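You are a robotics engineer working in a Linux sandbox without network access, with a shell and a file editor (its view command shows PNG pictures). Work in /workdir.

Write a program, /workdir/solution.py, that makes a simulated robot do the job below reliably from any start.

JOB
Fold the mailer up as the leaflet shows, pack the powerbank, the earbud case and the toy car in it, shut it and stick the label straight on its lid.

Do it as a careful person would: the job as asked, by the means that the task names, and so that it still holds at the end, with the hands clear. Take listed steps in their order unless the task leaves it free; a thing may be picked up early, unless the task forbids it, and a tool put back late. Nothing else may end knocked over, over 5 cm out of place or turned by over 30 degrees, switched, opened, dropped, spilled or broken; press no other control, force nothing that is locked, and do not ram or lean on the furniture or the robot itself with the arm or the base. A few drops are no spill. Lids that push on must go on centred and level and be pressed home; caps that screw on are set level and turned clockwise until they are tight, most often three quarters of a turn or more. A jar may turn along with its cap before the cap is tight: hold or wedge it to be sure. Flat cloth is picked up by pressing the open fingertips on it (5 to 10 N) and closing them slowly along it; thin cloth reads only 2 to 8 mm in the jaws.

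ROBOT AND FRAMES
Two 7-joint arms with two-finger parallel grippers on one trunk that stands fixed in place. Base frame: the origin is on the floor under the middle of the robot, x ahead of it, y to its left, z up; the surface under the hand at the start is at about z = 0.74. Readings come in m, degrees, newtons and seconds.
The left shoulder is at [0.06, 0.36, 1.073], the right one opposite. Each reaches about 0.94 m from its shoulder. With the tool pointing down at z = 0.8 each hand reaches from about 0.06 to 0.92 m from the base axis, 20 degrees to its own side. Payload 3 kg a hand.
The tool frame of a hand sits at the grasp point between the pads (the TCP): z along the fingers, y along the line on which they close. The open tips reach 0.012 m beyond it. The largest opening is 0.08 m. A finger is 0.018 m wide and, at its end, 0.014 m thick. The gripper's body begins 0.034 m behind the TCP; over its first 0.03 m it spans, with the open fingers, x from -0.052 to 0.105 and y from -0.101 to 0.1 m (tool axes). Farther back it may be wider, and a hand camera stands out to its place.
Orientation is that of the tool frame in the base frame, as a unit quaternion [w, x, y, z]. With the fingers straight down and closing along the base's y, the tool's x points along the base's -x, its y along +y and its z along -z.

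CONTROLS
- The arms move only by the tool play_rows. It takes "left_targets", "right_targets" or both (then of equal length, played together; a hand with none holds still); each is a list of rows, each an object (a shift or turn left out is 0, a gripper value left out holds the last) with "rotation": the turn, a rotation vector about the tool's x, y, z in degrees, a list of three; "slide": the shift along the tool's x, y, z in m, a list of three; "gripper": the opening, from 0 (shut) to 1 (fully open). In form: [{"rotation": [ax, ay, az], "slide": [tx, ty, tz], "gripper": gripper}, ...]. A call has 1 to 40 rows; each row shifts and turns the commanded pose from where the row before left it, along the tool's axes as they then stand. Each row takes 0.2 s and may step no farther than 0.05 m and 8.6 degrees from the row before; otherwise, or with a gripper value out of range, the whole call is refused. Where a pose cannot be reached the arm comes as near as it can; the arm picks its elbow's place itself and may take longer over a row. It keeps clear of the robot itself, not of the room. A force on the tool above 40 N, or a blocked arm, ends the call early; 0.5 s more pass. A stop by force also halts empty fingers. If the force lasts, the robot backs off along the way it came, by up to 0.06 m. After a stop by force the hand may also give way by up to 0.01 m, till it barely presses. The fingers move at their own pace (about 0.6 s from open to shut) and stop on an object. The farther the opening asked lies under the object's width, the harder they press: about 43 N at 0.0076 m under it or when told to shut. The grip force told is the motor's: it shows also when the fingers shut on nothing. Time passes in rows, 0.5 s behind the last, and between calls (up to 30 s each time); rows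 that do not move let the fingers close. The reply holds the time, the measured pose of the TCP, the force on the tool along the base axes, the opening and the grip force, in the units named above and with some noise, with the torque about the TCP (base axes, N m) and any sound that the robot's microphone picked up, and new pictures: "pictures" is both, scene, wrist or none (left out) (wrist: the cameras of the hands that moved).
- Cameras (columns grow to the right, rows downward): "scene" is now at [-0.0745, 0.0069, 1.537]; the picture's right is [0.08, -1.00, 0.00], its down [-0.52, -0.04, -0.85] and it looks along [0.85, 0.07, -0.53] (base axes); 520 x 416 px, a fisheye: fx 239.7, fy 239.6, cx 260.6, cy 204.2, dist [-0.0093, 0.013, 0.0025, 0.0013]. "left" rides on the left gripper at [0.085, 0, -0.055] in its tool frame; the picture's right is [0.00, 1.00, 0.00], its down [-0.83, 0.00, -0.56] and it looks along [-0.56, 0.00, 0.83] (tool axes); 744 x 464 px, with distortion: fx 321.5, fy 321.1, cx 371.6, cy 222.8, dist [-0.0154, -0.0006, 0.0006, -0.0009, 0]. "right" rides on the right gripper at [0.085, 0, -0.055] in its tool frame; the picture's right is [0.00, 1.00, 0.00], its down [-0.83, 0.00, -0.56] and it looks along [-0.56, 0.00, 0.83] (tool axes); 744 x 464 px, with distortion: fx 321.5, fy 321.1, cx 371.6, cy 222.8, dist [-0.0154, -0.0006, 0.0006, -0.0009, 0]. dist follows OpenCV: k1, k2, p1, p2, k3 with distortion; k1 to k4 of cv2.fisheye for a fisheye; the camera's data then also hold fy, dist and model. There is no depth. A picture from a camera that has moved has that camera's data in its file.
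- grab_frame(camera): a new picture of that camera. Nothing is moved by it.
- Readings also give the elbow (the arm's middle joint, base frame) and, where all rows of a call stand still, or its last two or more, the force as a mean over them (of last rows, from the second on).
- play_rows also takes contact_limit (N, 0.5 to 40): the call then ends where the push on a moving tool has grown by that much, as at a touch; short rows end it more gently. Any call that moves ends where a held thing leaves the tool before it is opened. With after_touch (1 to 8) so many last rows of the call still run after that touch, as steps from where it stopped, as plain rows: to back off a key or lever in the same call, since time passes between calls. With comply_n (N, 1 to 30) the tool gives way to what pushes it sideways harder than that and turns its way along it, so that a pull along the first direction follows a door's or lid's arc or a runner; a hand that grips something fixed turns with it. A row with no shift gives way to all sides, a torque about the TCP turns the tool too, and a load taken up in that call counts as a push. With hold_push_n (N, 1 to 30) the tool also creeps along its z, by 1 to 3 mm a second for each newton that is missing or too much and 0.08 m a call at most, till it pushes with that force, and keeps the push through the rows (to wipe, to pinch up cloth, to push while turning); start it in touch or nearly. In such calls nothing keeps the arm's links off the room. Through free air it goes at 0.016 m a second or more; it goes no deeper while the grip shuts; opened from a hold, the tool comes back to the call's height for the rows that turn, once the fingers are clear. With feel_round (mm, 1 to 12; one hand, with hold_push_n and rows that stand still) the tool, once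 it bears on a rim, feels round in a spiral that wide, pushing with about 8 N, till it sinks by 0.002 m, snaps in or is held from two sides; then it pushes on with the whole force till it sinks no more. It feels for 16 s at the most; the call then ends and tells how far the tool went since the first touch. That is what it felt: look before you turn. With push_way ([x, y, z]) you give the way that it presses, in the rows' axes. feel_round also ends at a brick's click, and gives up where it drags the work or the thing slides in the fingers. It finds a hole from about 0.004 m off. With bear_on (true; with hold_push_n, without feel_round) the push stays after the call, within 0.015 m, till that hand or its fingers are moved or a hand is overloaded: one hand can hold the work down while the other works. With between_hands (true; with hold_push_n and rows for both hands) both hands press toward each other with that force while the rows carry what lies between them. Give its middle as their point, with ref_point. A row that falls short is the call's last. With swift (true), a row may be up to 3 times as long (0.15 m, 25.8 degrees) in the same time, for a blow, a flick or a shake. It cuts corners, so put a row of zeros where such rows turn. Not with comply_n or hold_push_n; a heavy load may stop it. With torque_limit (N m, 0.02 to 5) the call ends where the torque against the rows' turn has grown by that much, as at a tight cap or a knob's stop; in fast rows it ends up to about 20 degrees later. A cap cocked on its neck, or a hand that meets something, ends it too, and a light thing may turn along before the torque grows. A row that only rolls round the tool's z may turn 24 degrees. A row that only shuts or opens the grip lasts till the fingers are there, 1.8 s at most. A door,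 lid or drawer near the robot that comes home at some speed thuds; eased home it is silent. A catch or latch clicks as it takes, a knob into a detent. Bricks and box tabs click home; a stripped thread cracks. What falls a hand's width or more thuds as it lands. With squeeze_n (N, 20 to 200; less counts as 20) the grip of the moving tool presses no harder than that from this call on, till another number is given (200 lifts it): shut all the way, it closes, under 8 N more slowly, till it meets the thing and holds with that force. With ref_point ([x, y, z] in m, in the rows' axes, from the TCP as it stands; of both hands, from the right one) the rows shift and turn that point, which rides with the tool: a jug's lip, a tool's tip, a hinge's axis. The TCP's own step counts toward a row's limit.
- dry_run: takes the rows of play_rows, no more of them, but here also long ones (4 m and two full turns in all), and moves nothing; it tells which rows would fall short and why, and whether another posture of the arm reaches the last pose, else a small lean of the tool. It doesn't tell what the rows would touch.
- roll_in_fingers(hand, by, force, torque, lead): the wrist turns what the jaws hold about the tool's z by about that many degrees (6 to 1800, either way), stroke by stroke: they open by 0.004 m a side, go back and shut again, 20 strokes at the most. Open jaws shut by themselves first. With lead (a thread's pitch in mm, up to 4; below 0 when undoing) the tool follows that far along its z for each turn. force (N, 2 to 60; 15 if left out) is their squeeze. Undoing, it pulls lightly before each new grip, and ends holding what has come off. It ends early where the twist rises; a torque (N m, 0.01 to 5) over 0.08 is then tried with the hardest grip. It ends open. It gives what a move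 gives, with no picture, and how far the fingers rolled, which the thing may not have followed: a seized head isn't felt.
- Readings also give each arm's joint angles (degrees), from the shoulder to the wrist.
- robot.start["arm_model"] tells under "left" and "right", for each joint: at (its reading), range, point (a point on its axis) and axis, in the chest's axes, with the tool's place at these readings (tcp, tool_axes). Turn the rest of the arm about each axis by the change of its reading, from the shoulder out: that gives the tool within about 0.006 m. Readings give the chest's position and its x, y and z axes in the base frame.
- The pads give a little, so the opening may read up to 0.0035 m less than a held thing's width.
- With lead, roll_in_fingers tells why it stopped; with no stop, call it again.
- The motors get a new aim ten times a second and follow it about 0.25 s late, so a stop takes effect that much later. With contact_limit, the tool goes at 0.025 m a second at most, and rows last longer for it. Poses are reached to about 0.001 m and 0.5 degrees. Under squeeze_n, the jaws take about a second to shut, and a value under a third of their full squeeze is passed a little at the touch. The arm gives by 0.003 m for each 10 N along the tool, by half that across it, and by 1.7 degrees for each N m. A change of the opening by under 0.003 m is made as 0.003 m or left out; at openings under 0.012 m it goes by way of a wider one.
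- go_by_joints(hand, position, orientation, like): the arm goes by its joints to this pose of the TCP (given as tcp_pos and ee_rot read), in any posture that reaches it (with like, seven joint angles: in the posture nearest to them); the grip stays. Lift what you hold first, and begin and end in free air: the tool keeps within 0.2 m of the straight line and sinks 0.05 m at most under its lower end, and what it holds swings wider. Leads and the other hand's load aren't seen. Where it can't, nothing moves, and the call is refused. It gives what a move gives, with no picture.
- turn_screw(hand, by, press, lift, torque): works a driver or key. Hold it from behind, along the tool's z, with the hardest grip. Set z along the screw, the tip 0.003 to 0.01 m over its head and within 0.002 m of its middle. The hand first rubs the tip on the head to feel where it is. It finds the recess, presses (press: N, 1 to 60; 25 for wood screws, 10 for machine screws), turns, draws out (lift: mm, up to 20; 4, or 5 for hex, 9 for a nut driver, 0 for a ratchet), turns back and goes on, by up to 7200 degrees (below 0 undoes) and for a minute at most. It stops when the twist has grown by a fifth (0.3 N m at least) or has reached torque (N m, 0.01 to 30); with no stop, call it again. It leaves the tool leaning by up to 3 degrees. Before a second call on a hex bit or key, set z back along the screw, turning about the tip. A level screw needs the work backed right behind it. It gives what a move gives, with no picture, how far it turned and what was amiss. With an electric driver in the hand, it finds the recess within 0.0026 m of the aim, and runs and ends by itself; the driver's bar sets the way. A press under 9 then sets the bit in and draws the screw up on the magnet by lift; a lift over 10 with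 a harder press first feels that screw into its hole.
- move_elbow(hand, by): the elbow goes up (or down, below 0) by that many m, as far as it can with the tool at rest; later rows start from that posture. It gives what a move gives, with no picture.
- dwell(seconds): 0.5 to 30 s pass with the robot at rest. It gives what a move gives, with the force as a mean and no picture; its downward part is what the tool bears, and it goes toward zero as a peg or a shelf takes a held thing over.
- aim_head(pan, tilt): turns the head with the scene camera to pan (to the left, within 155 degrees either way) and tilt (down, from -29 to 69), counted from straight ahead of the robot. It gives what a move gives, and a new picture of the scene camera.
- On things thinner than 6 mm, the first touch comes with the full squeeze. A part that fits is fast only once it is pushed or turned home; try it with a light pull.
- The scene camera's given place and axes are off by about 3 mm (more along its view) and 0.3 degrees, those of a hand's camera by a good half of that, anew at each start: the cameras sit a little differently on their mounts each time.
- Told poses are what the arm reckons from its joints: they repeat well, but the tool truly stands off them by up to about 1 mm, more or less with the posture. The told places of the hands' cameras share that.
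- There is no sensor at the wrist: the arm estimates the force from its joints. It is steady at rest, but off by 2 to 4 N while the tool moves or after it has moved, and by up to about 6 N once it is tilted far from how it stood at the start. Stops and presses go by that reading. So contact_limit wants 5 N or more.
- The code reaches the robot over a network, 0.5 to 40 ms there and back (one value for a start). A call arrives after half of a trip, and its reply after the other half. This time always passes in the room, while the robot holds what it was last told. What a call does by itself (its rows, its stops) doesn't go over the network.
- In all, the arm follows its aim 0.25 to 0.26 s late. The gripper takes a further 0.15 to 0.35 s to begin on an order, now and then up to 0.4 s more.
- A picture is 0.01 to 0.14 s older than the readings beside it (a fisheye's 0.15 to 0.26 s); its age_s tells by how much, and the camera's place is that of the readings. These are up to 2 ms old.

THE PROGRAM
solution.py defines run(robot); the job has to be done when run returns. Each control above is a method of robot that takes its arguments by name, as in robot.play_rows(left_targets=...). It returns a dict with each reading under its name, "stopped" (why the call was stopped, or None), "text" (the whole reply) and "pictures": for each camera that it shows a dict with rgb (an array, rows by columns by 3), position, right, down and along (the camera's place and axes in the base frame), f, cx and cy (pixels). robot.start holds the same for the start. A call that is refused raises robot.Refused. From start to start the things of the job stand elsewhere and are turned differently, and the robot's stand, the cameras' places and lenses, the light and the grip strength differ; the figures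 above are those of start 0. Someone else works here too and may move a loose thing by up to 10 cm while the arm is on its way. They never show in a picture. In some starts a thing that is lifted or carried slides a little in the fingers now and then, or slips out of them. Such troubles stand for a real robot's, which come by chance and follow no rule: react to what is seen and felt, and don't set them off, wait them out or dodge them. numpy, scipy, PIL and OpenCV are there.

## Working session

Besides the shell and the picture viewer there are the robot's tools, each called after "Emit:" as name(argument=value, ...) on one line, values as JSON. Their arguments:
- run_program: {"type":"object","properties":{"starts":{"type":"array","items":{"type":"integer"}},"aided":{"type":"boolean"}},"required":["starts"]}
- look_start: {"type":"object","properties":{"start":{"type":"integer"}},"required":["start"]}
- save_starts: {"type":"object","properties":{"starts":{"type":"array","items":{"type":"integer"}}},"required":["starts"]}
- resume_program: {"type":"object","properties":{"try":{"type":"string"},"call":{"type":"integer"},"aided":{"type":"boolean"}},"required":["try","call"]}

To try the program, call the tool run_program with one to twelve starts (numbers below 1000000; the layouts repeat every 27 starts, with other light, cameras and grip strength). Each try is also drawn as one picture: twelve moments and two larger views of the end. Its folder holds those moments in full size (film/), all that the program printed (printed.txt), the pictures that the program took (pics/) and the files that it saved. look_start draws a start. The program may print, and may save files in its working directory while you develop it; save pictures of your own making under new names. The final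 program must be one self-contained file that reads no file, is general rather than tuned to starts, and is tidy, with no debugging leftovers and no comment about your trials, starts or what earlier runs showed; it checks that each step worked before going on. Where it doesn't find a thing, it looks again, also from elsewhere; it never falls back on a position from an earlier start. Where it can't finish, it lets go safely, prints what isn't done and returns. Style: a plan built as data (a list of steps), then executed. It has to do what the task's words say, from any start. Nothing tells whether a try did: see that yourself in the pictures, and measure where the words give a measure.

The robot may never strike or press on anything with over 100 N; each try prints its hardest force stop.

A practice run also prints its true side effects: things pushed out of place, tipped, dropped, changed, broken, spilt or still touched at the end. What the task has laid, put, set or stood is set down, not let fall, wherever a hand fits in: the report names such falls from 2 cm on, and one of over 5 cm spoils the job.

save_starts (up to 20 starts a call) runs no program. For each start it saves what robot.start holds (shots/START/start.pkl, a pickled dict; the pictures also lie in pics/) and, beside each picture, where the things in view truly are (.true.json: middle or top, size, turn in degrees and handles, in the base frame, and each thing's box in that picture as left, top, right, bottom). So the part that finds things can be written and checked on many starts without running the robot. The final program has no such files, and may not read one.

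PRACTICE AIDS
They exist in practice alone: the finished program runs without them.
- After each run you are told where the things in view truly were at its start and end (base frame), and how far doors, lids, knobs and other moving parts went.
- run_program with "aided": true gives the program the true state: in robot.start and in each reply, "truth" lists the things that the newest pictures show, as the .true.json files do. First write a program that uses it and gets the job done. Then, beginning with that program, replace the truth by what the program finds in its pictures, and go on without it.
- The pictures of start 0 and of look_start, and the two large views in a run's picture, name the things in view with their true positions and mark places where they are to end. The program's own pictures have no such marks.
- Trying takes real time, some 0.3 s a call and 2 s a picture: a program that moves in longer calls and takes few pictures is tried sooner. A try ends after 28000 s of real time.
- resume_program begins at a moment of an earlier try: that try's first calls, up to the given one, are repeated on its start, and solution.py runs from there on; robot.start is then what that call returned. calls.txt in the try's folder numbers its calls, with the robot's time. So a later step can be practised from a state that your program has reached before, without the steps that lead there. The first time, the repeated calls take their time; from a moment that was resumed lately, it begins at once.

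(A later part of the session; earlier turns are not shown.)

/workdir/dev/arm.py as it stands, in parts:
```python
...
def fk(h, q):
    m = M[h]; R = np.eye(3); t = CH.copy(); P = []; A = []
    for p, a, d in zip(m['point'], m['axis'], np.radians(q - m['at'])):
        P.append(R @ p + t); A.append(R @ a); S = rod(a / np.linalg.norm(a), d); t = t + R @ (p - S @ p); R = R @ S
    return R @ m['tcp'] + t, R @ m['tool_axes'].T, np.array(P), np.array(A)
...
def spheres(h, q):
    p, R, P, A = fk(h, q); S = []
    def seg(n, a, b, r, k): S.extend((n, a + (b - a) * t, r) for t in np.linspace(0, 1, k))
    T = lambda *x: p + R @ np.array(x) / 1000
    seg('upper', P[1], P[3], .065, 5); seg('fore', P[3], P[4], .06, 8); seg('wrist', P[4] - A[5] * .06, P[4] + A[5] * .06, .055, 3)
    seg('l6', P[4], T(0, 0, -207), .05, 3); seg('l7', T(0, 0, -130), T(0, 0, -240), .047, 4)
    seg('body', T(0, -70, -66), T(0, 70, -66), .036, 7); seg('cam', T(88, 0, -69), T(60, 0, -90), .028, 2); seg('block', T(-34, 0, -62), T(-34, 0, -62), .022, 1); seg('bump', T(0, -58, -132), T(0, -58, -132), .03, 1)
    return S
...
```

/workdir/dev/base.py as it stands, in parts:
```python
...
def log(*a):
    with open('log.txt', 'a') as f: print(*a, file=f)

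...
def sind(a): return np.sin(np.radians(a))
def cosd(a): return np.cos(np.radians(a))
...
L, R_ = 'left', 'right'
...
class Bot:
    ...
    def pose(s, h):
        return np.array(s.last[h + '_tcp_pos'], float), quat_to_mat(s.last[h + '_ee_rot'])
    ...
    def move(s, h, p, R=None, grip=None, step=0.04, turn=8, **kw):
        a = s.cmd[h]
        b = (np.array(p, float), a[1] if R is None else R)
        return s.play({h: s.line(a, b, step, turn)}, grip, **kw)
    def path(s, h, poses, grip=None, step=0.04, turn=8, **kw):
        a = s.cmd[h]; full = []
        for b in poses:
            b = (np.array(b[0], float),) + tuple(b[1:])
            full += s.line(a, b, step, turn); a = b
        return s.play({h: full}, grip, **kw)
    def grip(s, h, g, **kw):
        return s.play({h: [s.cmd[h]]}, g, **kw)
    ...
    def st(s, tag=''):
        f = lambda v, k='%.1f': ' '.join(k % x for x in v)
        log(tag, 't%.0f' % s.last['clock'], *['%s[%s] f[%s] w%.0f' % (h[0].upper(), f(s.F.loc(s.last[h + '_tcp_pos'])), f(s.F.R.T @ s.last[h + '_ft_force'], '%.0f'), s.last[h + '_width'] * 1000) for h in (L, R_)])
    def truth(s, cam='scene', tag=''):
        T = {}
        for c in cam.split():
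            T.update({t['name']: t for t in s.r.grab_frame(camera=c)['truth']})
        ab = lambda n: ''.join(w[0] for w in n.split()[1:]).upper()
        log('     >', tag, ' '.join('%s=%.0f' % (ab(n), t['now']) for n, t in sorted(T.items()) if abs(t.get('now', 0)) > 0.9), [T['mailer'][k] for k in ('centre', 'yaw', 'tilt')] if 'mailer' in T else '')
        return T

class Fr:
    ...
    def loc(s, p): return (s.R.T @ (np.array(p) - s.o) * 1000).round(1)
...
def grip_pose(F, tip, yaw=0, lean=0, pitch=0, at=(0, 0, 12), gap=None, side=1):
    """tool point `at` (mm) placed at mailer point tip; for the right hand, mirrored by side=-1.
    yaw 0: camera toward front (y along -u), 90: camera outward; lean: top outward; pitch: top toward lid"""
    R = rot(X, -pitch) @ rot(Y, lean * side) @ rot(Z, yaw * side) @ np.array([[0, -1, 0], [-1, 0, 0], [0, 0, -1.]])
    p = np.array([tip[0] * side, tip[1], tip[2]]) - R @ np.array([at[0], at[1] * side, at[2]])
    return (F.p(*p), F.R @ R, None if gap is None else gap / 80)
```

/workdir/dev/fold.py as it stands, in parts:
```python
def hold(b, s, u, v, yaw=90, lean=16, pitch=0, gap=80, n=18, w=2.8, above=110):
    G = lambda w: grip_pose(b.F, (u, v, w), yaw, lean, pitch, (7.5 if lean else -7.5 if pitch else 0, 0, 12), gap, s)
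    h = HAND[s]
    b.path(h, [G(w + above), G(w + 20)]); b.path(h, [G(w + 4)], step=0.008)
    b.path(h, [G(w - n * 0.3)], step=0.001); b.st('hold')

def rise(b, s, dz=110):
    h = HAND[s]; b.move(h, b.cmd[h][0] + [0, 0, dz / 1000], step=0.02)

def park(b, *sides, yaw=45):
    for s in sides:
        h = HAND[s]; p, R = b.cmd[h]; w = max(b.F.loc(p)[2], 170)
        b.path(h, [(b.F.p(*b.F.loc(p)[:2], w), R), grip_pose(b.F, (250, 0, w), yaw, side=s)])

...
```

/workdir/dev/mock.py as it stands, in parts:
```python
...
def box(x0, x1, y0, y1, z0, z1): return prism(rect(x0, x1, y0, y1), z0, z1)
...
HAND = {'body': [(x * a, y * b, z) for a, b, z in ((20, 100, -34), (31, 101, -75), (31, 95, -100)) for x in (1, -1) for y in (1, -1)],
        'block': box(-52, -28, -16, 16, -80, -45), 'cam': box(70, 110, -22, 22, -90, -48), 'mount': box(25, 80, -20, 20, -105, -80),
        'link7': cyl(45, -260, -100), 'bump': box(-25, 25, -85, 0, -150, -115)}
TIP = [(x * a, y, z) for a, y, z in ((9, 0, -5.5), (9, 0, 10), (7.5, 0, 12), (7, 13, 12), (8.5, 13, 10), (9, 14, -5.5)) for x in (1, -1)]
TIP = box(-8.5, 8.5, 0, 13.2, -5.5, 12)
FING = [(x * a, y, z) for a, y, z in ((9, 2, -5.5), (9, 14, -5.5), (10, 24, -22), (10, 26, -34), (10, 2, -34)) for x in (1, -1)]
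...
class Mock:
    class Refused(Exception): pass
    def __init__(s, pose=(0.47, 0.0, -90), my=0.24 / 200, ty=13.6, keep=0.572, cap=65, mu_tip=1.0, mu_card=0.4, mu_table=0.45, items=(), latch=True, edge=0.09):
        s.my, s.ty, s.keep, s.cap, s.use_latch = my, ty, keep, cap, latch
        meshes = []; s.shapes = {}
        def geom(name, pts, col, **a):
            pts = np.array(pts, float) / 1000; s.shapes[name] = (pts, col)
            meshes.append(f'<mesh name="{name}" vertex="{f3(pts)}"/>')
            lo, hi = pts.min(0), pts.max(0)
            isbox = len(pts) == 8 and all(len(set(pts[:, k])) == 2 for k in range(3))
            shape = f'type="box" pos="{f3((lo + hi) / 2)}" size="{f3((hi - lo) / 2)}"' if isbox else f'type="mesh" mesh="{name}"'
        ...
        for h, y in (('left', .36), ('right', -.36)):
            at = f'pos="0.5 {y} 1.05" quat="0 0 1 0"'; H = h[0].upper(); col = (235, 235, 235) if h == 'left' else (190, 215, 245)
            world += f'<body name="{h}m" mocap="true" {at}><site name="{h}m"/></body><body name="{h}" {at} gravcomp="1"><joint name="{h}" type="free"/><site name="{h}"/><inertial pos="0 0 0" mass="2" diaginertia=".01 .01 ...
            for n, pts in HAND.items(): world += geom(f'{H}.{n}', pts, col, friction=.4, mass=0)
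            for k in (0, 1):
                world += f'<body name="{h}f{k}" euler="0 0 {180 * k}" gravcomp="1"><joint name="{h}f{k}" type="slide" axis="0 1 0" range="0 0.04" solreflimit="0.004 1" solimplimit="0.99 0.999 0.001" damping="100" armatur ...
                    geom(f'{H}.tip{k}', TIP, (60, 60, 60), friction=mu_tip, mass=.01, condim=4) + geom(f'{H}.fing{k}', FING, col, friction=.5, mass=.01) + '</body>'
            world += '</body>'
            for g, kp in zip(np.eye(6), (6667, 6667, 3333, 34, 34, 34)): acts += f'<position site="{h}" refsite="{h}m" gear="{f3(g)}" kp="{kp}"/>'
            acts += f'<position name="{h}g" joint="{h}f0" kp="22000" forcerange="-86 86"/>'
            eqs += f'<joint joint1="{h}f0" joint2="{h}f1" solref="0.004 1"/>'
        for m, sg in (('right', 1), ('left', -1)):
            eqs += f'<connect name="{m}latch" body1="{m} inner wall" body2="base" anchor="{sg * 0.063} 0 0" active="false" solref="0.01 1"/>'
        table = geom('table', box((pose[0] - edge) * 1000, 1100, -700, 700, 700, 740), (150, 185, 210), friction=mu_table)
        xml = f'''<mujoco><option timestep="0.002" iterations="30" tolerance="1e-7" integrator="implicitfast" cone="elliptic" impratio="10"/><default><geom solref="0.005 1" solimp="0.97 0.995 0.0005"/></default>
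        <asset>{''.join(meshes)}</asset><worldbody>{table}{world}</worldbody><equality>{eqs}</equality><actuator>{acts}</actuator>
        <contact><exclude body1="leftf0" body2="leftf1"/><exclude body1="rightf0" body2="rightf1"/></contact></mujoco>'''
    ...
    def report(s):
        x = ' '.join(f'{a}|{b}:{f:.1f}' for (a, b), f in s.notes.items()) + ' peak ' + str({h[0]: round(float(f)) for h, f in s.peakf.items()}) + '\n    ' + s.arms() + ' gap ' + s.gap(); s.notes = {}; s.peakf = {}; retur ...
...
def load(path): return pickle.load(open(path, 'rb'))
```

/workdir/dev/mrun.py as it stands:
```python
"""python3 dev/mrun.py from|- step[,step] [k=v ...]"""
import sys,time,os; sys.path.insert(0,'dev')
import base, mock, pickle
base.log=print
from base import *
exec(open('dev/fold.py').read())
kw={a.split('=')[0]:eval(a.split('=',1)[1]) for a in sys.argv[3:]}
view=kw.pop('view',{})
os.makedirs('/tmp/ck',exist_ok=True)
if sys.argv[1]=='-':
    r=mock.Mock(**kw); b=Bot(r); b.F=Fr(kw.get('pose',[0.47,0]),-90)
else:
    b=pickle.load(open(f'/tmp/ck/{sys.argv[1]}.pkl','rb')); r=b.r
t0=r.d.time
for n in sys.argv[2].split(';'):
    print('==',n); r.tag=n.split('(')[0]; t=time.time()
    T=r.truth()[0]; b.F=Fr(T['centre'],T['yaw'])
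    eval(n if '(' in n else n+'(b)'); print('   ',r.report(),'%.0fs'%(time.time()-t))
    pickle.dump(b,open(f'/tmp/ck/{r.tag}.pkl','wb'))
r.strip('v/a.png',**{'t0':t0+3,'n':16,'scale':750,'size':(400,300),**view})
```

```bash
cd /workdir
python3 - <<'E'
import sys; sys.path.insert(0,'dev')
from base import *
import arm
ql,qr=np.array([46.8, 8.6, -4.3, 125.5, 0.9, 46.2, -44.1]),np.array([25.2, 24.5, 5.0, 142.6, 65.1, 13.6, -128.0])
print(arm.gap(arm.spheres(L,ql),arm.spheres(R_,qr)))
for h,q in((L,ql),(R_,qr)):
    p,R,P,A=arm.fk(h,q); print(p.round(3),P[3:].round(3).tolist(),A[5].round(2))
E
cat > dev/e5.py <<'E'
def run(robot):
    b = Bot(robot); T = b.truth(); F = b.F = Fr(T['mailer']['centre'], T['mailer']['yaw'])
    park(b, 1, -1)
    # support function of the finger tip
    for lean, pitch, gap in ((0, 0, 0), (0, 4, 0), (0, 10, 0), (0, 20, 0), (0, -20, 0), (0, 30, 80), (0, 5, 80), (8, 0, 0), (18, 0, 0), (-18, 0, 0), (-30, 0, 0), (-42, 0, 0)):
        at = (9 * np.sign(lean), -(14 + gap / 2) * np.sign(pitch), 12)
        G = lambda w: grip_pose(F, (190, 230, w), 90, lean, pitch, at, gap, -1)
        b.path(L, [G(25)]); b.path(L, [G(4)], step=0.008)
        b.path(L, [G(-5)], step=0.0007, contact_limit=6)
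        p, R = b.pose(L); log(lean, pitch, gap, 'h %.2f' % F.loc(p)[2], 'down in tool', (-R[2]).round(4), 'rel %.2f' % ((p[2] + (R @ np.array([at[0], -at[1], 12]))[2] / 1000 - .74) * 1000), np.round(b.last['left_ft_force'], 1))
        b.path(L, [G(25)])
    park(b, -1)
    # card on table
    hold(b, 1, 130, 0, lean=0, n=28)
    p, R = b.cmd[R_]
    for d in (10, 0, -10, 0):
        b.move(R_, p + F.R[:, 0] * d / 1000, step=0.002); b.st('drag %d' % d)
    b.truth()
    # tip on card
    for lean in (0, 14):
        hold(b, -1, 140, 0, lean=lean, n=14, above=30)
        p, R = b.cmd[L]
        for d in (4, 8, 12, 0, -12, 0):
            b.move(L, p + F.R[:, 0] * d / 1000, step=0.002); b.st('slide %d' % d)
        b.truth(); rise(b, -1, 30)
E
cat dev/base.py dev/fold.py dev/e5.py > solution.py
```

```text
(np.float64(0.02377385459147712), 'block-wrist')
[ 0.464 -0.011  0.958] [[0.153, 0.27, 1.373], [0.4, 0.047, 1.165], [0.4, 0.047, 1.165], [0.465, -0.012, 1.058]] [ 0.67  0.74 -0.  ]
[ 0.451 -0.162  0.757] [[0.243, -0.266, 1.326], [0.381, -0.172, 0.971], [0.381, -0.172, 0.971], [0.452, -0.19, 0.853]] [0.56 0.8  0.22]
```

Emit:
run_program(starts=[25], aided=true)

```text
start 25: the program ran to its end; ended at 118 s after 82 calls; force stops 0; side effects: post box right side is still touched; picture: runs/020_start25/film.png
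truly, at the start (base frame, m): mailer middle [0.426, 0.036, 0.741], turned -91.0 degrees; powerbank middle [0.518, 0.45, 0.75], turned 143.0 degrees; mailer inside top [0.43, 0.036, 0.743], turned -91.0 degrees; earbud case middle [0.543, 0.284, 0.751], turned 46.0 degrees; toy car middle [0.377, 0.463, 0.752], turned 3.0 degrees; label middle [0.57, -0.261, 0.815], turned -58.0 degrees; mailer lid middle [0.605, 0.033, 0.741], turned to -0.0 degrees (shut 90.0, open 0.0); mailer back wall middle [0.516, 0.035, 0.741], turned to -0.0 degrees (shut 90.0, open 0.0); mailer right lid wing middle [0.604, -0.082, 0.741], turned to 0.0 degrees (shut 90.0, open 0.0); mailer right back ear middle [0.513, -0.092, 0.741], turned to 0.0 degrees (shut 90.0, open 0.0); mailer tuck flap middle [0.691, 0.032, 0.741], turned to -0.0 degrees (shut 90.0, open 0.0); mailer left lid wing middle [0.608, 0.148, 0.741], turned to 0.0 degrees (shut 90.0, open 0.0); mailer left back ear middle [0.517, 0.161, 0.741], turned to 0.0 degrees (shut 90.0, open 0.0); mailer right outer wall middle [0.424, -0.099, 0.741], turned to -0.0 degrees (shut 90.0, open 0.0); mailer right wall top middle [0.423, -0.134, 0.741], turned to 0.0 degrees (shut 90.0, open 0.0); label feeder middle [0.604, -0.24, 0.777], turned -58.0 degrees
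truly, at the end (base frame, m): mailer middle [0.429, 0.038, 0.742], turned -91.0 degrees; powerbank middle [0.518, 0.45, 0.75], turned 143.0 degrees; mailer inside top [0.433, 0.038, 0.743], turned -91.0 degrees; earbud case middle [0.543, 0.284, 0.751], turned 46.0 degrees; toy car middle [0.377, 0.463, 0.752], turned 3.0 degrees; mailer right outer wall middle [0.426, -0.097, 0.741], turned to -0.0 degrees (shut 90.0, open 0.0); mailer right wall top middle [0.425, -0.132, 0.741], turned to 0.2 degrees (shut 90.0, open 0.0); mailer left outer wall middle [0.432, 0.173, 0.742], turned to -0.0 degrees (shut 90.0, open 0.0); mailer left wall top middle [0.433, 0.208, 0.742], turned to 0.2 degrees (shut 90.0, open 0.0); mailer right inner wall middle [0.424, -0.166, 0.742], turned to -0.0 degrees (shut 90.0, open 0.0); mailer left inner wall middle [0.434, 0.242, 0.742], turned to 0.0 degrees (shut 90.0, open 0.0); mailer right back ear middle [0.515, -0.09, 0.742], turned to 0.0 degrees (shut 90.0, open 0.0); mailer right front ear middle [0.337, -0.086, 0.742], turned to 0.0 degrees (shut 90.0, open 0.0); mailer left front ear middle [0.343, 0.166, 0.742], turned to 0.0 degrees (shut 90.0, open 0.0); mailer left back ear middle [0.521, 0.162, 0.742], turned to 0.0 degrees (shut 90.0, open 0.0); mailer back wall middle [0.52, 0.036, 0.742], turned to -0.0 degrees (shut 90.0, open 0.0)
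truly, parts that move: mailer lid turns from 90 (shut) to 0 (open) degrees: -0 at the start, -0 to -0 on the way, -0 at the end; mailer back wall turns from 90 (shut) to 0 (open) degrees: -0 at the start, -0 to -0 on the way, -0 at the end; mailer right lid wing turns from 90 (shut) to 0 (open) degrees: 0 at the start, 0 to 0 on the way, 0 at the end; mailer right back ear turns from 90 (shut) to 0 (open) degrees: 0 at the start, 0 to 0 on the way, 0 at the end; mailer tuck flap turns from 90 (shut) to 0 (open) degrees: -0 at the start, -0 to -0 on the way, -0 at the end; mailer left lid wing turns from 90 (shut) to 0 (open) degrees: 0 at the start, 0 to 0 on the way, 0 at the end; mailer left back ear turns from 90 (shut) to 0 (open) degrees: 0 at the start, 0 to 0 on the way, 0 at the end; mailer right outer wall turns from 90 (shut) to 0 (open) degrees: -0 at the start, -0 to -0 on the way, -0 at the end
```

```bash
cd /workdir && ./last 200 | grep -v '! touch'
```

```text
/workdir/runs/020_start25
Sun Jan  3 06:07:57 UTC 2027
     >   [[0.426, 0.036, 0.741], -91.0, 0]
0 0 0 h 12.10 down in tool [-0.0014  0.0014  1.    ] rel 0.10 [-0.6 -1.8  0.3]
0 4 0 h 12.90 down in tool [0.0022 0.0664 0.9978] rel -0.00 [ 0.1 -0.7 -0.9]
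0 10 0 h 14.10 down in tool [-0.0045  0.1775  0.9841] rel -0.19 [0.6 0.8 0.6]
0 20 0 h 15.90 down in tool [0.0023 0.3386 0.9409] rel -0.13 [-0.4  0.3 -0.7]
0 -20 0 h 15.80 down in tool [ 0.0005 -0.3386  0.9409] rel -0.23 [ 0.4 -1.1 -1.4]
0 30 80 h 37.10 down in tool [0.0019 0.4937 0.8696] rel 0.00 [-1.3  1.   2.4]
0 5 80 h 17.20 down in tool [-0.0005  0.0946  0.9955] rel 0.14 [-0.7 -0.2  2.6]
8 0 0 h 13.20 down in tool [ 0.1425 -0.      0.9898] rel 0.04 [ 0.6 -1.   0. ]
18 0 0 h 14.10 down in tool [ 0.3047 -0.002   0.9525] rel -0.07 [-0.2 -1.4  0.4]
-18 0 0 h 14.20 down in tool [-0.3073 -0.0004  0.9516] rel 0.01 [ 1.  -0.1 -2.5]
-30 0 0 h 15.00 down in tool [-0.5015  0.0014  0.8652] rel 0.10 [-0.7  0.3 -1. ]
-42 0 0 h 14.90 down in tool [-0.6694 -0.0052  0.7428] rel -0.04 [-1.4 -0.8 -1.7]
hold t84 L[-250.5 0.3 183.0] f[0 -1 -0] w0 R[130.2 0.8 15.1] f[6 -8 26] w80
drag 10 t85 L[-250.7 0.4 182.8] f[0 -1 -0] w0 R[135.3 2.7 15.1] f[-9 -4 22] w80
drag 0 t87 L[-250.4 0.4 183.0] f[0 -1 -0] w0 R[132.6 3.0 15.1] f[11 -2 27] w80
drag -10 t89 L[-250.4 0.4 183.0] f[0 -1 -0] w0 R[122.1 3.3 15.0] f[11 -2 25] w80
drag 0 t90 L[-250.7 0.5 182.8] f[0 -1 -0] w0 R[125.1 3.2 15.1] f[-10 -1 21] w80
     >   [[0.429, 0.041, 0.742], -91.0, 0]
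hold t96 L[-140.3 0.2 15.1] f[-0 -2 8] w80 R[126.0 2.9 15.3] f[-8 -1 21] w80
slide 4 t97 L[-138.8 0.5 14.9] f[-7 -1 11] w80 R[126.6 3.0 15.2] f[-6 -1 21] w80
slide 8 t98 L[-135.5 1.1 15.2] f[-8 0 10] w80 R[127.2 2.9 15.1] f[-5 -0 22] w80
slide 12 t99 L[-131.2 0.8 15.1] f[-8 -0 9] w80 R[127.5 2.9 15.1] f[-4 -1 22] w80
slide 0 t100 L[-137.4 0.8 15.2] f[8 -1 7] w80 R[127.5 2.9 15.1] f[-4 -1 22] w80
slide -12 t102 L[-149.6 1.2 15.2] f[7 1 8] w80 R[127.5 2.9 15.1] f[-4 -1 22] w80
slide 0 t104 L[-143.6 1.0 14.9] f[-9 -0 11] w80 R[127.8 3.0 15.1] f[-3 -0 22] w80
     >   [[0.429, 0.038, 0.741], -91.0, 0]
hold t109 L[-135.6 -0.2 16.8] f[1 -0 11] w80 R[127.8 3.0 15.1] f[-3 -1 22] w80
slide 4 t110 L[-135.1 0.0 16.9] f[-7 -2 11] w80 R[127.8 3.0 15.1] f[-2 -1 22] w80
slide 8 t111 L[-131.0 0.5 16.9] f[-8 1 10] w80 R[127.9 3.0 15.1] f[-2 -1 23] w80
slide 12 t112 L[-126.7 0.7 16.8] f[-7 1 10] w80 R[128.0 3.0 15.0] f[-2 -1 22] w80
slide 0 t114 L[-133.0 0.6 16.8] f[7 1 9] w80 R[128.0 3.0 15.0] f[-2 -1 22] w80
slide -12 t116 L[-145.3 0.6 16.9] f[5 0 10] w80 R[128.0 3.0 15.0] f[-2 -1 22] w80
slide 0 t117 L[-138.5 1.1 16.7] f[-7 -0 9] w80 R[128.1 3.0 15.0] f[-1 -0 22] w80
     >   [[0.429, 0.038, 0.741], -91.0, 0]
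```

```bash
cd /workdir
python3 - <<'E'
s=open('dev/mock.py').read()
s=s.replace("TIP = box(-8.5, 8.5, 0, 13.2, -5.5, 12)","TIP = box(-9, 9, 0, 14, -5.5, 12)").replace("mu_tip=1.0","mu_tip=0.8").replace("mu_table=0.45","mu_table=0.42").replace("(6667, 6667, 3333,","(4500, 4500, 3100,")
open('dev/mock.py','w').write(s)
E
cat > dev/fold.py <<'E'
def hold(b, s, u, v, yaw=90, lean=0, pitch=0, gap=80, n=26, w=2.8, above=100):
    G = lambda w: grip_pose(b.F, (u, v, w), yaw, lean, pitch, (9 if lean else -9 if pitch else 0, 0, 12), gap, s)
    h = HAND[s]
    b.path(h, [G(w + above), G(w + 20)]); b.path(h, [G(w + 4)], step=0.008)
    b.path(h, [G(w - n * 0.32)], step=0.0012); b.st('hold')

def rise(b, s, dz=110):
    h = HAND[s]; b.move(h, b.cmd[h][0] + [0, 0, dz / 1000], step=0.02)

def park(b, *sides, yaw=45):
    for s in sides:
        h = HAND[s]; p, R = b.cmd[h]; w = max(b.F.loc(p)[2], 150)
        b.path(h, [(b.F.p(*b.F.loc(p)[:2], w), R), grip_pose(b.F, (270, -20, w), yaw, side=s)])

def touch(b, h, G, w0=4, w1=-3):
    b.path(h, [G(w0)], step=0.01)
    b.path(h, [G(w1)], step=0.001, contact_limit=6)
    dw = (b.pose(h)[0][2] - G(0)[0][2]) * 1000; b.st('touch %.1f' % dw)
    return dw

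def front1(b):
    park(b, 1, -1)
    hold(b, -1, 74, 84, lean=14)
    G = lambda v, w: grip_pose(b.F, (-25, v, w), -8, 0, 0, (-9, 47, 12), 80)
    b.path(R_, [G(-130, 100), G(-130, -6)])
    b.path(R_, [G(-120, -6)] + [G(-59 - 61 * cosd(a), 63 * sind(a) - 6 - max(0, a - 40) * .1) for a in range(3, 70, 3)], step=0.004); b.st(); b.truth()
    b.path(R_, [G(-59 - 63 * cosd(a), 63 * sind(a) - 12) for a in range(60, 20, -10)] + [G(-128, 12)], step=0.01); b.truth()

def front2(b, peak=143):
    rise(b, -1, 25)
    hold(b, -1, 50, 200, above=20, lean=8)
    G = lambda v, w: grip_pose(b.F, (-25, v, w), -8, 0, 0, (-9, 47, 12), 80)
    arc = lambda a, r=54: G(-59 - r * cosd(a) - 1.4 * sind(a), 1.4 + r * sind(a) - 1.4 * cosd(a))
    b.path(R_, [G(-59 - 62 * cosd(a), 63 * sind(a) - 8) for a in range(22, 91, 5)] + [arc(a, 55 - (a - 90) * .1) for a in [*range(95, 126, 5), *range(127, peak + 1, 2)]], step=0.006); b.st(); b.truth()
    b.path(R_, [arc(a, 52) for a in range(peak, 50, -10)], step=0.01); b.truth()
    park(b, 1); rise(b, -1, 60)

def flap(b):
    G = lambda v, w, gap=0: grip_pose(b.F, (45, v, w), 90, 0, 0, (0, 14, 12), gap, -1)
    b.path(L, [G(300, 60)])
    g = touch(b, L, lambda w: G(300, w)) + GAP
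    hold(b, 1, 10, -38, 0)
    b.path(L, [G(298, g), G(294, g), G(292, g), G(290, g)] + [G(236.5 + 53.5 * cosd(a), g + 53.5 * sind(a)) for a in range(2, 48, 3)], step=0.003); b.st(); b.truth('left')
    b.path(L, [G(300, 25), G(300, 4)], step=0.008); b.truth('left')
    b.path(L, [G(236.5 + 55.5 * cosd(a), 57 * sind(a) - 8) for a in range(12, 90, 4)], step=0.004); b.st(); b.truth('left')
    b.path(L, [G(236.5 + 57 * cosd(a), 50 * sind(a) - 5) for a in range(70, 21, -10)] + [G(295, 20), G(295, 70)], step=0.01); b.truth('left')
    park(b, 1)
GAP = 0.3
def back(b, peak=138, u=-15):
    hold(b, 1, 215, 0, gap=74)
    def G(th, lam, fl=90, gap=0):
        p = np.array([59, 1.4]) + 63 * np.array([cosd(th), sind(th)]) + 115 * np.array([cosd(lam), sind(lam)]) + 42 * np.array([cosd(fl), sind(fl)])
        return grip_pose(b.F, (u, *p), 90, 0, 90 - fl, (0, 0, 0), gap, -1)
    H = lambda v, w, gap: grip_pose(b.F, (u, v, w), 90, 0, 0, (0, -gap / 2, 12), gap, -1)
    b.path(L, [H(297, 60, 80), H(297, 18, 80)], step=0.01)
    b.path(L, [H(280, 20, 80), H(262, 30, 60), H(238, 30, 20)], step=0.005)
    b.path(L, [G(0, 0)], step=0.003); b.grip(L, 0); b.st('pinch'); b.truth('left')
    for lo, hi in ((3, 31), (33, 101), (102, 130), (130, peak + 1)):
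        b.path(L, [G(a, a) for a in range(lo, hi, 2)], step=0.007, turn=4); b.st(); b.truth()
    b.path(L, [G(a, a) for a in range(peak, 68, -4)], step=0.015); b.st()
    b.grip(L, .6); rise(b, -1, 40); b.truth('left scene')
E
python3 dev/mrun.py - "front1;front2;flap;back" "pose=(0.42,0.1,-90)" "view=dict(t0=75,az=-60,el=20,at=(0,90,90),scale=560,size=(330,260),n=12)"
```

```text
== front1
hold t10 L[-68.3 84.0 16.5] f[2 0 26] w80 R[270.0 -20.0 322.0] f[0 0 0] w80
 t19 L[-68.7 84.3 16.5] f[0 1 26] w80 R[20.3 -97.6 63.1] f[-0 -6 4] w80
     >  FW=69 [[0.4209, 0.0998, 0.7414], -89.8, 0]
     >  FW=32 [[0.4209, 0.0998, 0.7414], -89.8, 0]
    L.tip|base:12.3 L.tip|lid:8.2 R.tip|front wall:11.3 peak {'l': 27, 'r': 11}
    {'lim': (17, 'lJ4=157@4.2'), 'arm': (0.03, 'fore-l6@18.2'), 'err': (0, 'r@9.8')} gap 47 L.body-R.body@18.6 3s
== front2
hold t27 L[-42.9 200.0 15.6] f[1 0 25] w80 R[19.6 -144.4 24.0] f[0 0 0] w80
 t34 L[-43.1 200.2 15.6] f[0 1 25] w80 R[20.4 -37.4 46.8] f[0 -8 8] w80
     >  FW=139 LFE=-4 RFE=-4 [[0.4214, 0.0998, 0.7414], -89.7, 0]
     >  FW=74 [[0.4214, 0.0998, 0.7415], -89.7, 0]
    L.tip|base:2.1 L.tip|lid:7.9 L.tip|tuck flap:11.6 R.tip|front wall:11.4 peak {'l': 28, 'r': 13}
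    {'lim': (16, 'rJ4=158@39.0'), 'arm': (0.033, 'fore-l7@33.0'), 'err': (0, 'r@40.6')} gap 82 L.body-R.body@21.4 2s
== flap
  ! touch
touch -0.0 t45 L[-45.0 314.0 12.0] f[0 0 6] w-0 R[270.0 -21.0 162.0] f[0 0 0] w80
hold t51 L[-45.0 314.0 12.0] f[-0 0 6] w-0 R[10.0 -38.0 14.7] f[0 -0 26] w80
 t56 L[-45.1 289.0 50.6] f[-0 9 4] w-0 R[10.3 -40.1 14.7] f[1 -9 26] w80
     >  FW=74 TF=44 [[0.4187, 0.0996, 0.7414], -89.4, 0]
     >  FW=74 TF=18 [[0.4188, 0.0996, 0.7414], -89.5, 0]
 t63 L[-45.0 253.3 59.6] f[0 4 2] w-0 R[10.1 -39.0 14.7] f[1 -4 26] w80
     >  FW=74 TF=86 [[0.4188, 0.0996, 0.7414], -89.4, 0]
     >  FW=74 TF=41 [[0.4189, 0.0996, 0.7414], -89.4, 0]
    L.tip|table:6.3 R.tip|base:4.2 L.tip|tuck flap:22.7 peak {'l': 23, 'r': 29}
    {'lim': (16, 'rJ4=158@40.8'), 'arm': (0.035, 'fore-l7@46.8'), 'err': (0, 'r@68.4')} gap 1000  5s
== back
hold t74 L[-43.6 311.7 80.0] f[0 0 0] w-0 R[215.0 0.0 14.4] f[0 0 26] w74
pinch t82 L[15.4 236.8 41.8] f[0 2 1] w2 R[214.6 0.4 14.4] f[-2 2 25] w74
     >  FW=74 TF=89 [[0.4188, 0.0998, 0.7414], -89.4, 0]
 t85 L[15.9 213.7 126.6] f[11 -21 -11] w1 R[214.5 0.7 14.5] f[-7 13 22] w74
     >  BW=20 FW=74 L=8 RIW=6 ROW=-9 RWT=4 TF=61 [[0.4138, 0.0973, 0.7522], -89.1, 0]
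 t93 L[14.4 31.8 218.4] f[-3 5 4] w-0 R[215.2 -0.2 13.4] f[1 -1 22] w74
     >  BW=56 FW=74 L=50 TF=-14 [[0.3859, 0.096, 0.7422], -88.9, 0]
 t96 L[14.4 -50.3 182.8] f[-3 5 2] w1 R[215.2 -0.1 13.4] f[1 -0 22] w74
     >  BW=74 FW=74 L=70 TF=-54 [[0.3857, 0.0956, 0.7415], -88.9, 0]
 t98 L[14.7 -73.1 161.7] f[-2 -7 5] w0 R[215.1 -0.1 13.4] f[1 -0 23] w74
     >  BW=82 FW=74 L=75 TF=-66 [[0.3856, 0.0955, 0.7414], -88.9, 0]
 t102 L[15.0 119.5 208.3] f[0 -1 -0] w2 R[215.1 0.1 13.4] f[0 1 26] w74
     >  BW=37 FW=74 L=34 TF=-19 [[0.3894, 0.0954, 0.7414], -89.9, 0]
    R.tip|right inner wall:49.6 L.fing|tuck flap:1.8 L.tip|tuck flap:67.9 peak {'l': 33, 'r': 74}
    {'lim': (17, 'lJ4=157@97.4'), 'arm': (0.087, 'block-wrist@97.4'), 'err': (0, 'r@99.8')} gap 100 L.block-R.link7@100.2 10s
```

```bash
cd /workdir && cat > /tmp/t.py <<'E'
import sys,time,os; sys.path.insert(0,'dev')
import base, mock, pickle, mujoco
base.log=print
from base import *
exec(open('dev/fold.py').read())
b=pickle.load(open('/tmp/ck/flap.pkl','rb')); r=b.r
T=r.truth()[0]; b.F=Fr(T['centre'],T['yaw'])
exec(sys.argv[1])
back(b); print(r.report())
E
python3 /tmp/t.py "r.m.opt.iterations=100; r.m.opt.tolerance=1e-9" | tail -12 | cut -c1-150; python3 /tmp/t.py "r.m.opt.impratio=2" | tail -12| cut -c1-150; dev/mk "front1;front2;flap;back"
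```

```text
     >  BW=21 FW=74 L=9 RIW=4 ROW=-7 RWT=3 TF=59 [[0.4164, 0.0981, 0.7494], -89.3, 0]
  ! ['stopped in row 23 (left hand): force over 40 N']
 t90 L[14.1 108.0 214.5] f[-1 10 7] w1 R[215.4 -0.2 13.4] f[0 -3 3] w74
     >  BW=56 FW=74 L=7 RIW=1 TF=29 [[0.3831, 0.0974, 0.7447], -88.3, 1]
 t96 L[13.3 -50.9 185.8] f[-3 8 1] w1 R[215.2 -0.1 13.4] f[1 -1 22] w74
     >  BW=76 FW=74 L=67 TF=-52 [[0.3854, 0.0967, 0.7414], -89.3, 0]
 t98 L[13.4 -73.8 164.8] f[-1 4 3] w0 R[215.1 -0.1 13.4] f[0 -0 22] w74
     >  BW=86 FW=74 L=70 TF=-67 [[0.3853, 0.0966, 0.7414], -89.3, 0]
 t102 L[15.2 119.0 210.2] f[-1 -4 -3] w2 R[215.0 0.1 13.4] f[1 1 23] w74
     >  BW=38 FW=74 L=32 TF=-18 [[0.3895, 0.0965, 0.7414], -90.4, 0]
R.tip|right inner wall:37.0 L.fing|tuck flap:1.7 L.tip|tuck flap:61.0 peak {'l': 44, 'r': 80}
    {'lim': (17, 'lJ4=157@97.4'), 'arm': (0.088, 'block-wrist@97.4'), 'err': (0, 'r@99.8')} gap 100 L.block-R.link7@92.6
 t85 L[15.5 214.0 126.8] f[-4 19 7] w1 R[214.7 0.5 14.2] f[3 -8 10] w74
     >  BW=20 FW=74 L=8 RIW=6 ROW=-9 RWT=4 TF=61 [[0.4156, 0.0984, 0.7519], -89.3, 1]
 t93 L[14.4 31.8 218.6] f[-3 5 5] w1 R[215.1 -0.1 13.4] f[0 -1 26] w74
     >  BW=50 FW=74 L=52 TF=-12 [[0.3773, 0.0957, 0.7419], -88.8, 0]
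 t96 L[15.0 -50.2 182.7] f[-0 8 1] w1 R[215.0 -0.0 13.3] f[0 0 38] w74
     >  BW=65 FW=74 L=78 TF=-52 [[0.3754, 0.0954, 0.7414], -88.9, 0]
 t98 L[15.0 -73.0 161.6] f[-0 5 2] w1 R[215.0 -0.1 13.3] f[0 0 29] w74
     >  BW=74 FW=74 L=83 TF=-66 [[0.3749, 0.0955, 0.7414], -88.9, 0]
 t102 L[15.3 119.2 207.9] f[1 -3 -3] w2 R[214.9 0.3 13.3] f[1 2 26] w74
     >  BW=32 FW=74 L=39 TF=-21 [[0.3796, 0.0962, 0.7414], -90.1, 0]
R.tip|right inner wall:49.1 L.fing|tuck flap:3.6 L.tip|tuck flap:61.7 R.tip|table:10.2 peak {'l': 37, 'r': 91}
    {'lim': (17, 'lJ4=157@97.4'), 'arm': (0.087, 'block-wrist@97.4'), 'err': (0, 'r@99.8')} gap 100 L.block-R.link7@100.2
```

Emit:
run_program(starts=[25], aided=true)

```text
start 25: the program ran to its end; ended at 108 s after 60 calls; force stops 1, the hardest at 46 N; side effects: post box right inner is still touched; picture: runs/021_start25/film.png
truly, at the start (base frame, m): mailer middle [0.426, 0.036, 0.741], turned -91.0 degrees; powerbank middle [0.518, 0.45, 0.75], turned 143.0 degrees; mailer inside top [0.43, 0.036, 0.743], turned -91.0 degrees; earbud case middle [0.543, 0.284, 0.751], turned 46.0 degrees; toy car middle [0.377, 0.463, 0.752], turned 3.0 degrees; label middle [0.57, -0.261, 0.815], turned -58.0 degrees; mailer lid middle [0.605, 0.033, 0.741], turned to -0.0 degrees (shut 90.0, open 0.0); mailer back wall middle [0.516, 0.035, 0.741], turned to -0.0 degrees (shut 90.0, open 0.0); mailer right lid wing middle [0.604, -0.082, 0.741], turned to 0.0 degrees (shut 90.0, open 0.0); mailer right back ear middle [0.513, -0.092, 0.741], turned to 0.0 degrees (shut 90.0, open 0.0); mailer tuck flap middle [0.691, 0.032, 0.741], turned to -0.0 degrees (shut 90.0, open 0.0); mailer left lid wing middle [0.608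, 0.148, 0.741], turned to 0.0 degrees (shut 90.0, open 0.0); mailer left back ear middle [0.517, 0.161, 0.741], turned to 0.0 degrees (shut 90.0, open 0.0); mailer right outer wall middle [0.424, -0.099, 0.741], turned to -0.0 degrees (shut 90.0, open 0.0); mailer right wall top middle [0.423, -0.134, 0.741], turned to 0.0 degrees (shut 90.0, open 0.0); label feeder middle [0.604, -0.24, 0.777], turned -58.0 degrees
truly, at the end (base frame, m): mailer middle [0.428, 0.037, 0.742], turned -90.0 degrees; powerbank middle [0.518, 0.45, 0.75], turned 143.0 degrees; mailer inside top [0.432, 0.037, 0.743], turned -90.0 degrees; earbud case middle [0.543, 0.284, 0.751], turned 46.0 degrees; toy car middle [0.377, 0.463, 0.752], turned 3.0 degrees; label middle [0.57, -0.261, 0.815], turned -58.0 degrees; mailer right inner wall middle [0.427, -0.168, 0.741], turned to 0.0 degrees (shut 90.0, open 0.0); mailer right wall top middle [0.427, -0.133, 0.741], turned to -0.0 degrees (shut 90.0, open 0.0); mailer right outer wall middle [0.427, -0.098, 0.742], turned to -0.0 degrees (shut 90.0, open 0.0); mailer right front ear middle [0.358, -0.089, 0.77], turned to -1.1 degrees (shut 90.0, open 0.0); mailer right back ear middle [0.517, -0.09, 0.742], turned to 0.0 degrees (shut 90.0, open 0.0); label feeder middle [0.604, -0.24, 0.777], turned -58.0 degrees; mailer right lid wing middle [0.608, -0.079, 0.742], turned to 0.0 degrees (shut 90.0, open 0.0); mailer front wall middle [0.359, 0.037, 0.771], turned to 71.1 degrees (shut 90.0, open 0.0); mailer back wall middle [0.518, 0.036, 0.742], turned to -0.0 degrees (shut 90.0, open 0.0); mailer lid middle [0.607, 0.036, 0.742], turned to 0.0 degrees (shut 90.0, open 0.0)
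truly, parts that move: mailer lid turns from 90 (shut) to 0 (open) degrees: -0 at the start, -0 to 0.1 on the way, 0 at the end; mailer back wall turns from 90 (shut) to 0 (open) degrees: -0 at the start, -0 to -0 on the way, -0 at the end; mailer right lid wing turns from 90 (shut) to 0 (open) degrees: 0 at the start, 0 to 0 on the way, 0 at the end; mailer right back ear turns from 90 (shut) to 0 (open) degrees: 0 at the start, 0 to 0 on the way, 0 at the end; mailer tuck flap turns from 90 (shut) to 0 (open) degrees: -0 at the start, -0 to 1 on the way, 0.9 at the end; mailer left lid wing turns from 90 (shut) to 0 (open) degrees: 0 at the start, 0 to 0 on the way, 0 at the end; mailer left back ear turns from 90 (shut) to 0 (open) degrees: 0 at the start, 0 to 0.1 on the way, 0.1 at the end; mailer right outer wall turns from 90 (shut) to 0 (open) degrees: -0 at the start, -0 to 0.1 on the way, -0 at the end
```

```bash
cd /workdir && ./last 200 | grep -v '! touch'
```

```text
/workdir/runs/021_start25
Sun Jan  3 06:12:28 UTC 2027
== front1
     >   [[0.426, 0.036, 0.741], -91.0, 0]
hold t11 L[-68.0 83.8 16.3] f[-1 -6 20] w80 R[269.8 -20.5 254.7] f[-0 -0 -1] w80
 t19 L[-68.0 87.2 16.5] f[0 3 17] w80 R[20.4 -99.0 63.1] f[2 -7 6] w79
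     >  FW=63 [[0.43, 0.035, 0.741], -90.0, 0]
     >  FW=26 [[0.43, 0.035, 0.742], -90.0, 0]
== front2
     >  FW=26 [[0.43, 0.035, 0.742], -90.0, 0]
hold t28 L[-42.4 200.4 15.8] f[-1 -8 17] w80 R[16.4 -147.3 24.7] f[0 -0 -0] w80
 t35 L[-42.3 202.1 15.8] f[0 -3 15] w80 R[19.8 -36.0 47.8] f[3 -5 5] w79
     >  FW=138 LFE=-3 RFE=-3 [[0.431, 0.036, 0.742], -90.0, 0]
     >  FW=71 LFE=-1 [[0.432, 0.036, 0.742], -90.0, 0]
== flap
     >  RFE=-1 [[0.431, 0.036, 0.742], -90.0, 0]
touch -0.1 t48 L[-45.4 313.4 11.9] f[0 -1 0] w0 R[270.8 -20.7 162.1] f[-0 -1 -0] w80
hold t54 L[-45.3 313.2 12.2] f[1 -0 -0] w0 R[10.1 -38.5 15.2] f[6 -5 21] w80
  ! ['stopped in row 16 (right hand): the force on the tool passed its limit at 46 N (the readings are from after the stop); the commanded pose is now the measured one']
 t57 L[-46.6 302.8 39.9] f[1 2 -2] w0 R[9.8 -38.7 15.4] f[-1 -0 2] w80
     >  FW=71 LFE=-1 RFE=-1 TF=1 [[0.427, 0.036, 0.741], -90.0, 0]
     >  FW=71 LFE=-1 RFE=-1 TF=1 [[0.427, 0.036, 0.742], -90.0, 0]
 t64 L[-45.3 253.1 62.0] f[1 1 -1] w0 R[9.7 -38.8 15.4] f[-1 -1 0] w80
     >  FW=71 LFE=-1 RFE=-1 TF=1 [[0.428, 0.036, 0.742], -90.0, 0]
     >  FW=71 LFE=-1 RFE=-1 TF=1 [[0.428, 0.036, 0.742], -90.0, 0]
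== back
     >  RFE=-1 TF=1 [[0.428, 0.036, 0.742], -90.0, 0]
hold t77 L[-45.1 312.4 82.2] f[1 0 0] w0 R[214.2 1.1 15.1] f[1 -0 3] w74
pinch t85 L[15.6 237.2 44.1] f[1 -0 -2] w0 R[214.1 1.0 15.1] f[1 -0 3] w74
     >  RFE=-1 [[0.428, 0.037, 0.742], -90.0, 0]
 t88 L[14.9 215.0 129.8] f[1 -0 -1] w0 R[214.0 1.0 15.1] f[1 -0 4] w74
     >  RFE=-1 [[0.428, 0.037, 0.742], -90.0, 0]
 t96 L[15.1 31.5 220.5] f[0 1 -1] w0 R[214.0 1.0 15.1] f[0 -0 4] w74
     >  FW=71 LFE=-1 RFE=-1 [[0.428, 0.037, 0.742], -90.0, 0]
 t100 L[15.1 -50.1 185.0] f[-1 -1 -1] w0 R[214.0 1.0 15.1] f[1 0 3] w74
     >  FW=71 LFE=-1 RFE=-1 [[0.428, 0.037, 0.742], -90.0, 0]
 t101 L[15.2 -72.7 163.5] f[1 -1 -1] w0 R[214.0 1.0 15.1] f[1 -0 3] w74
     >  FW=71 LFE=-1 RFE=-1 [[0.428, 0.037, 0.742], -90.0, 0]
 t105 L[15.3 120.9 210.9] f[1 -1 0] w0 R[214.0 0.9 15.1] f[0 -1 4] w74
     >  FW=71 RFE=-1 [[0.428, 0.037, 0.742], -90.0, 0]
```

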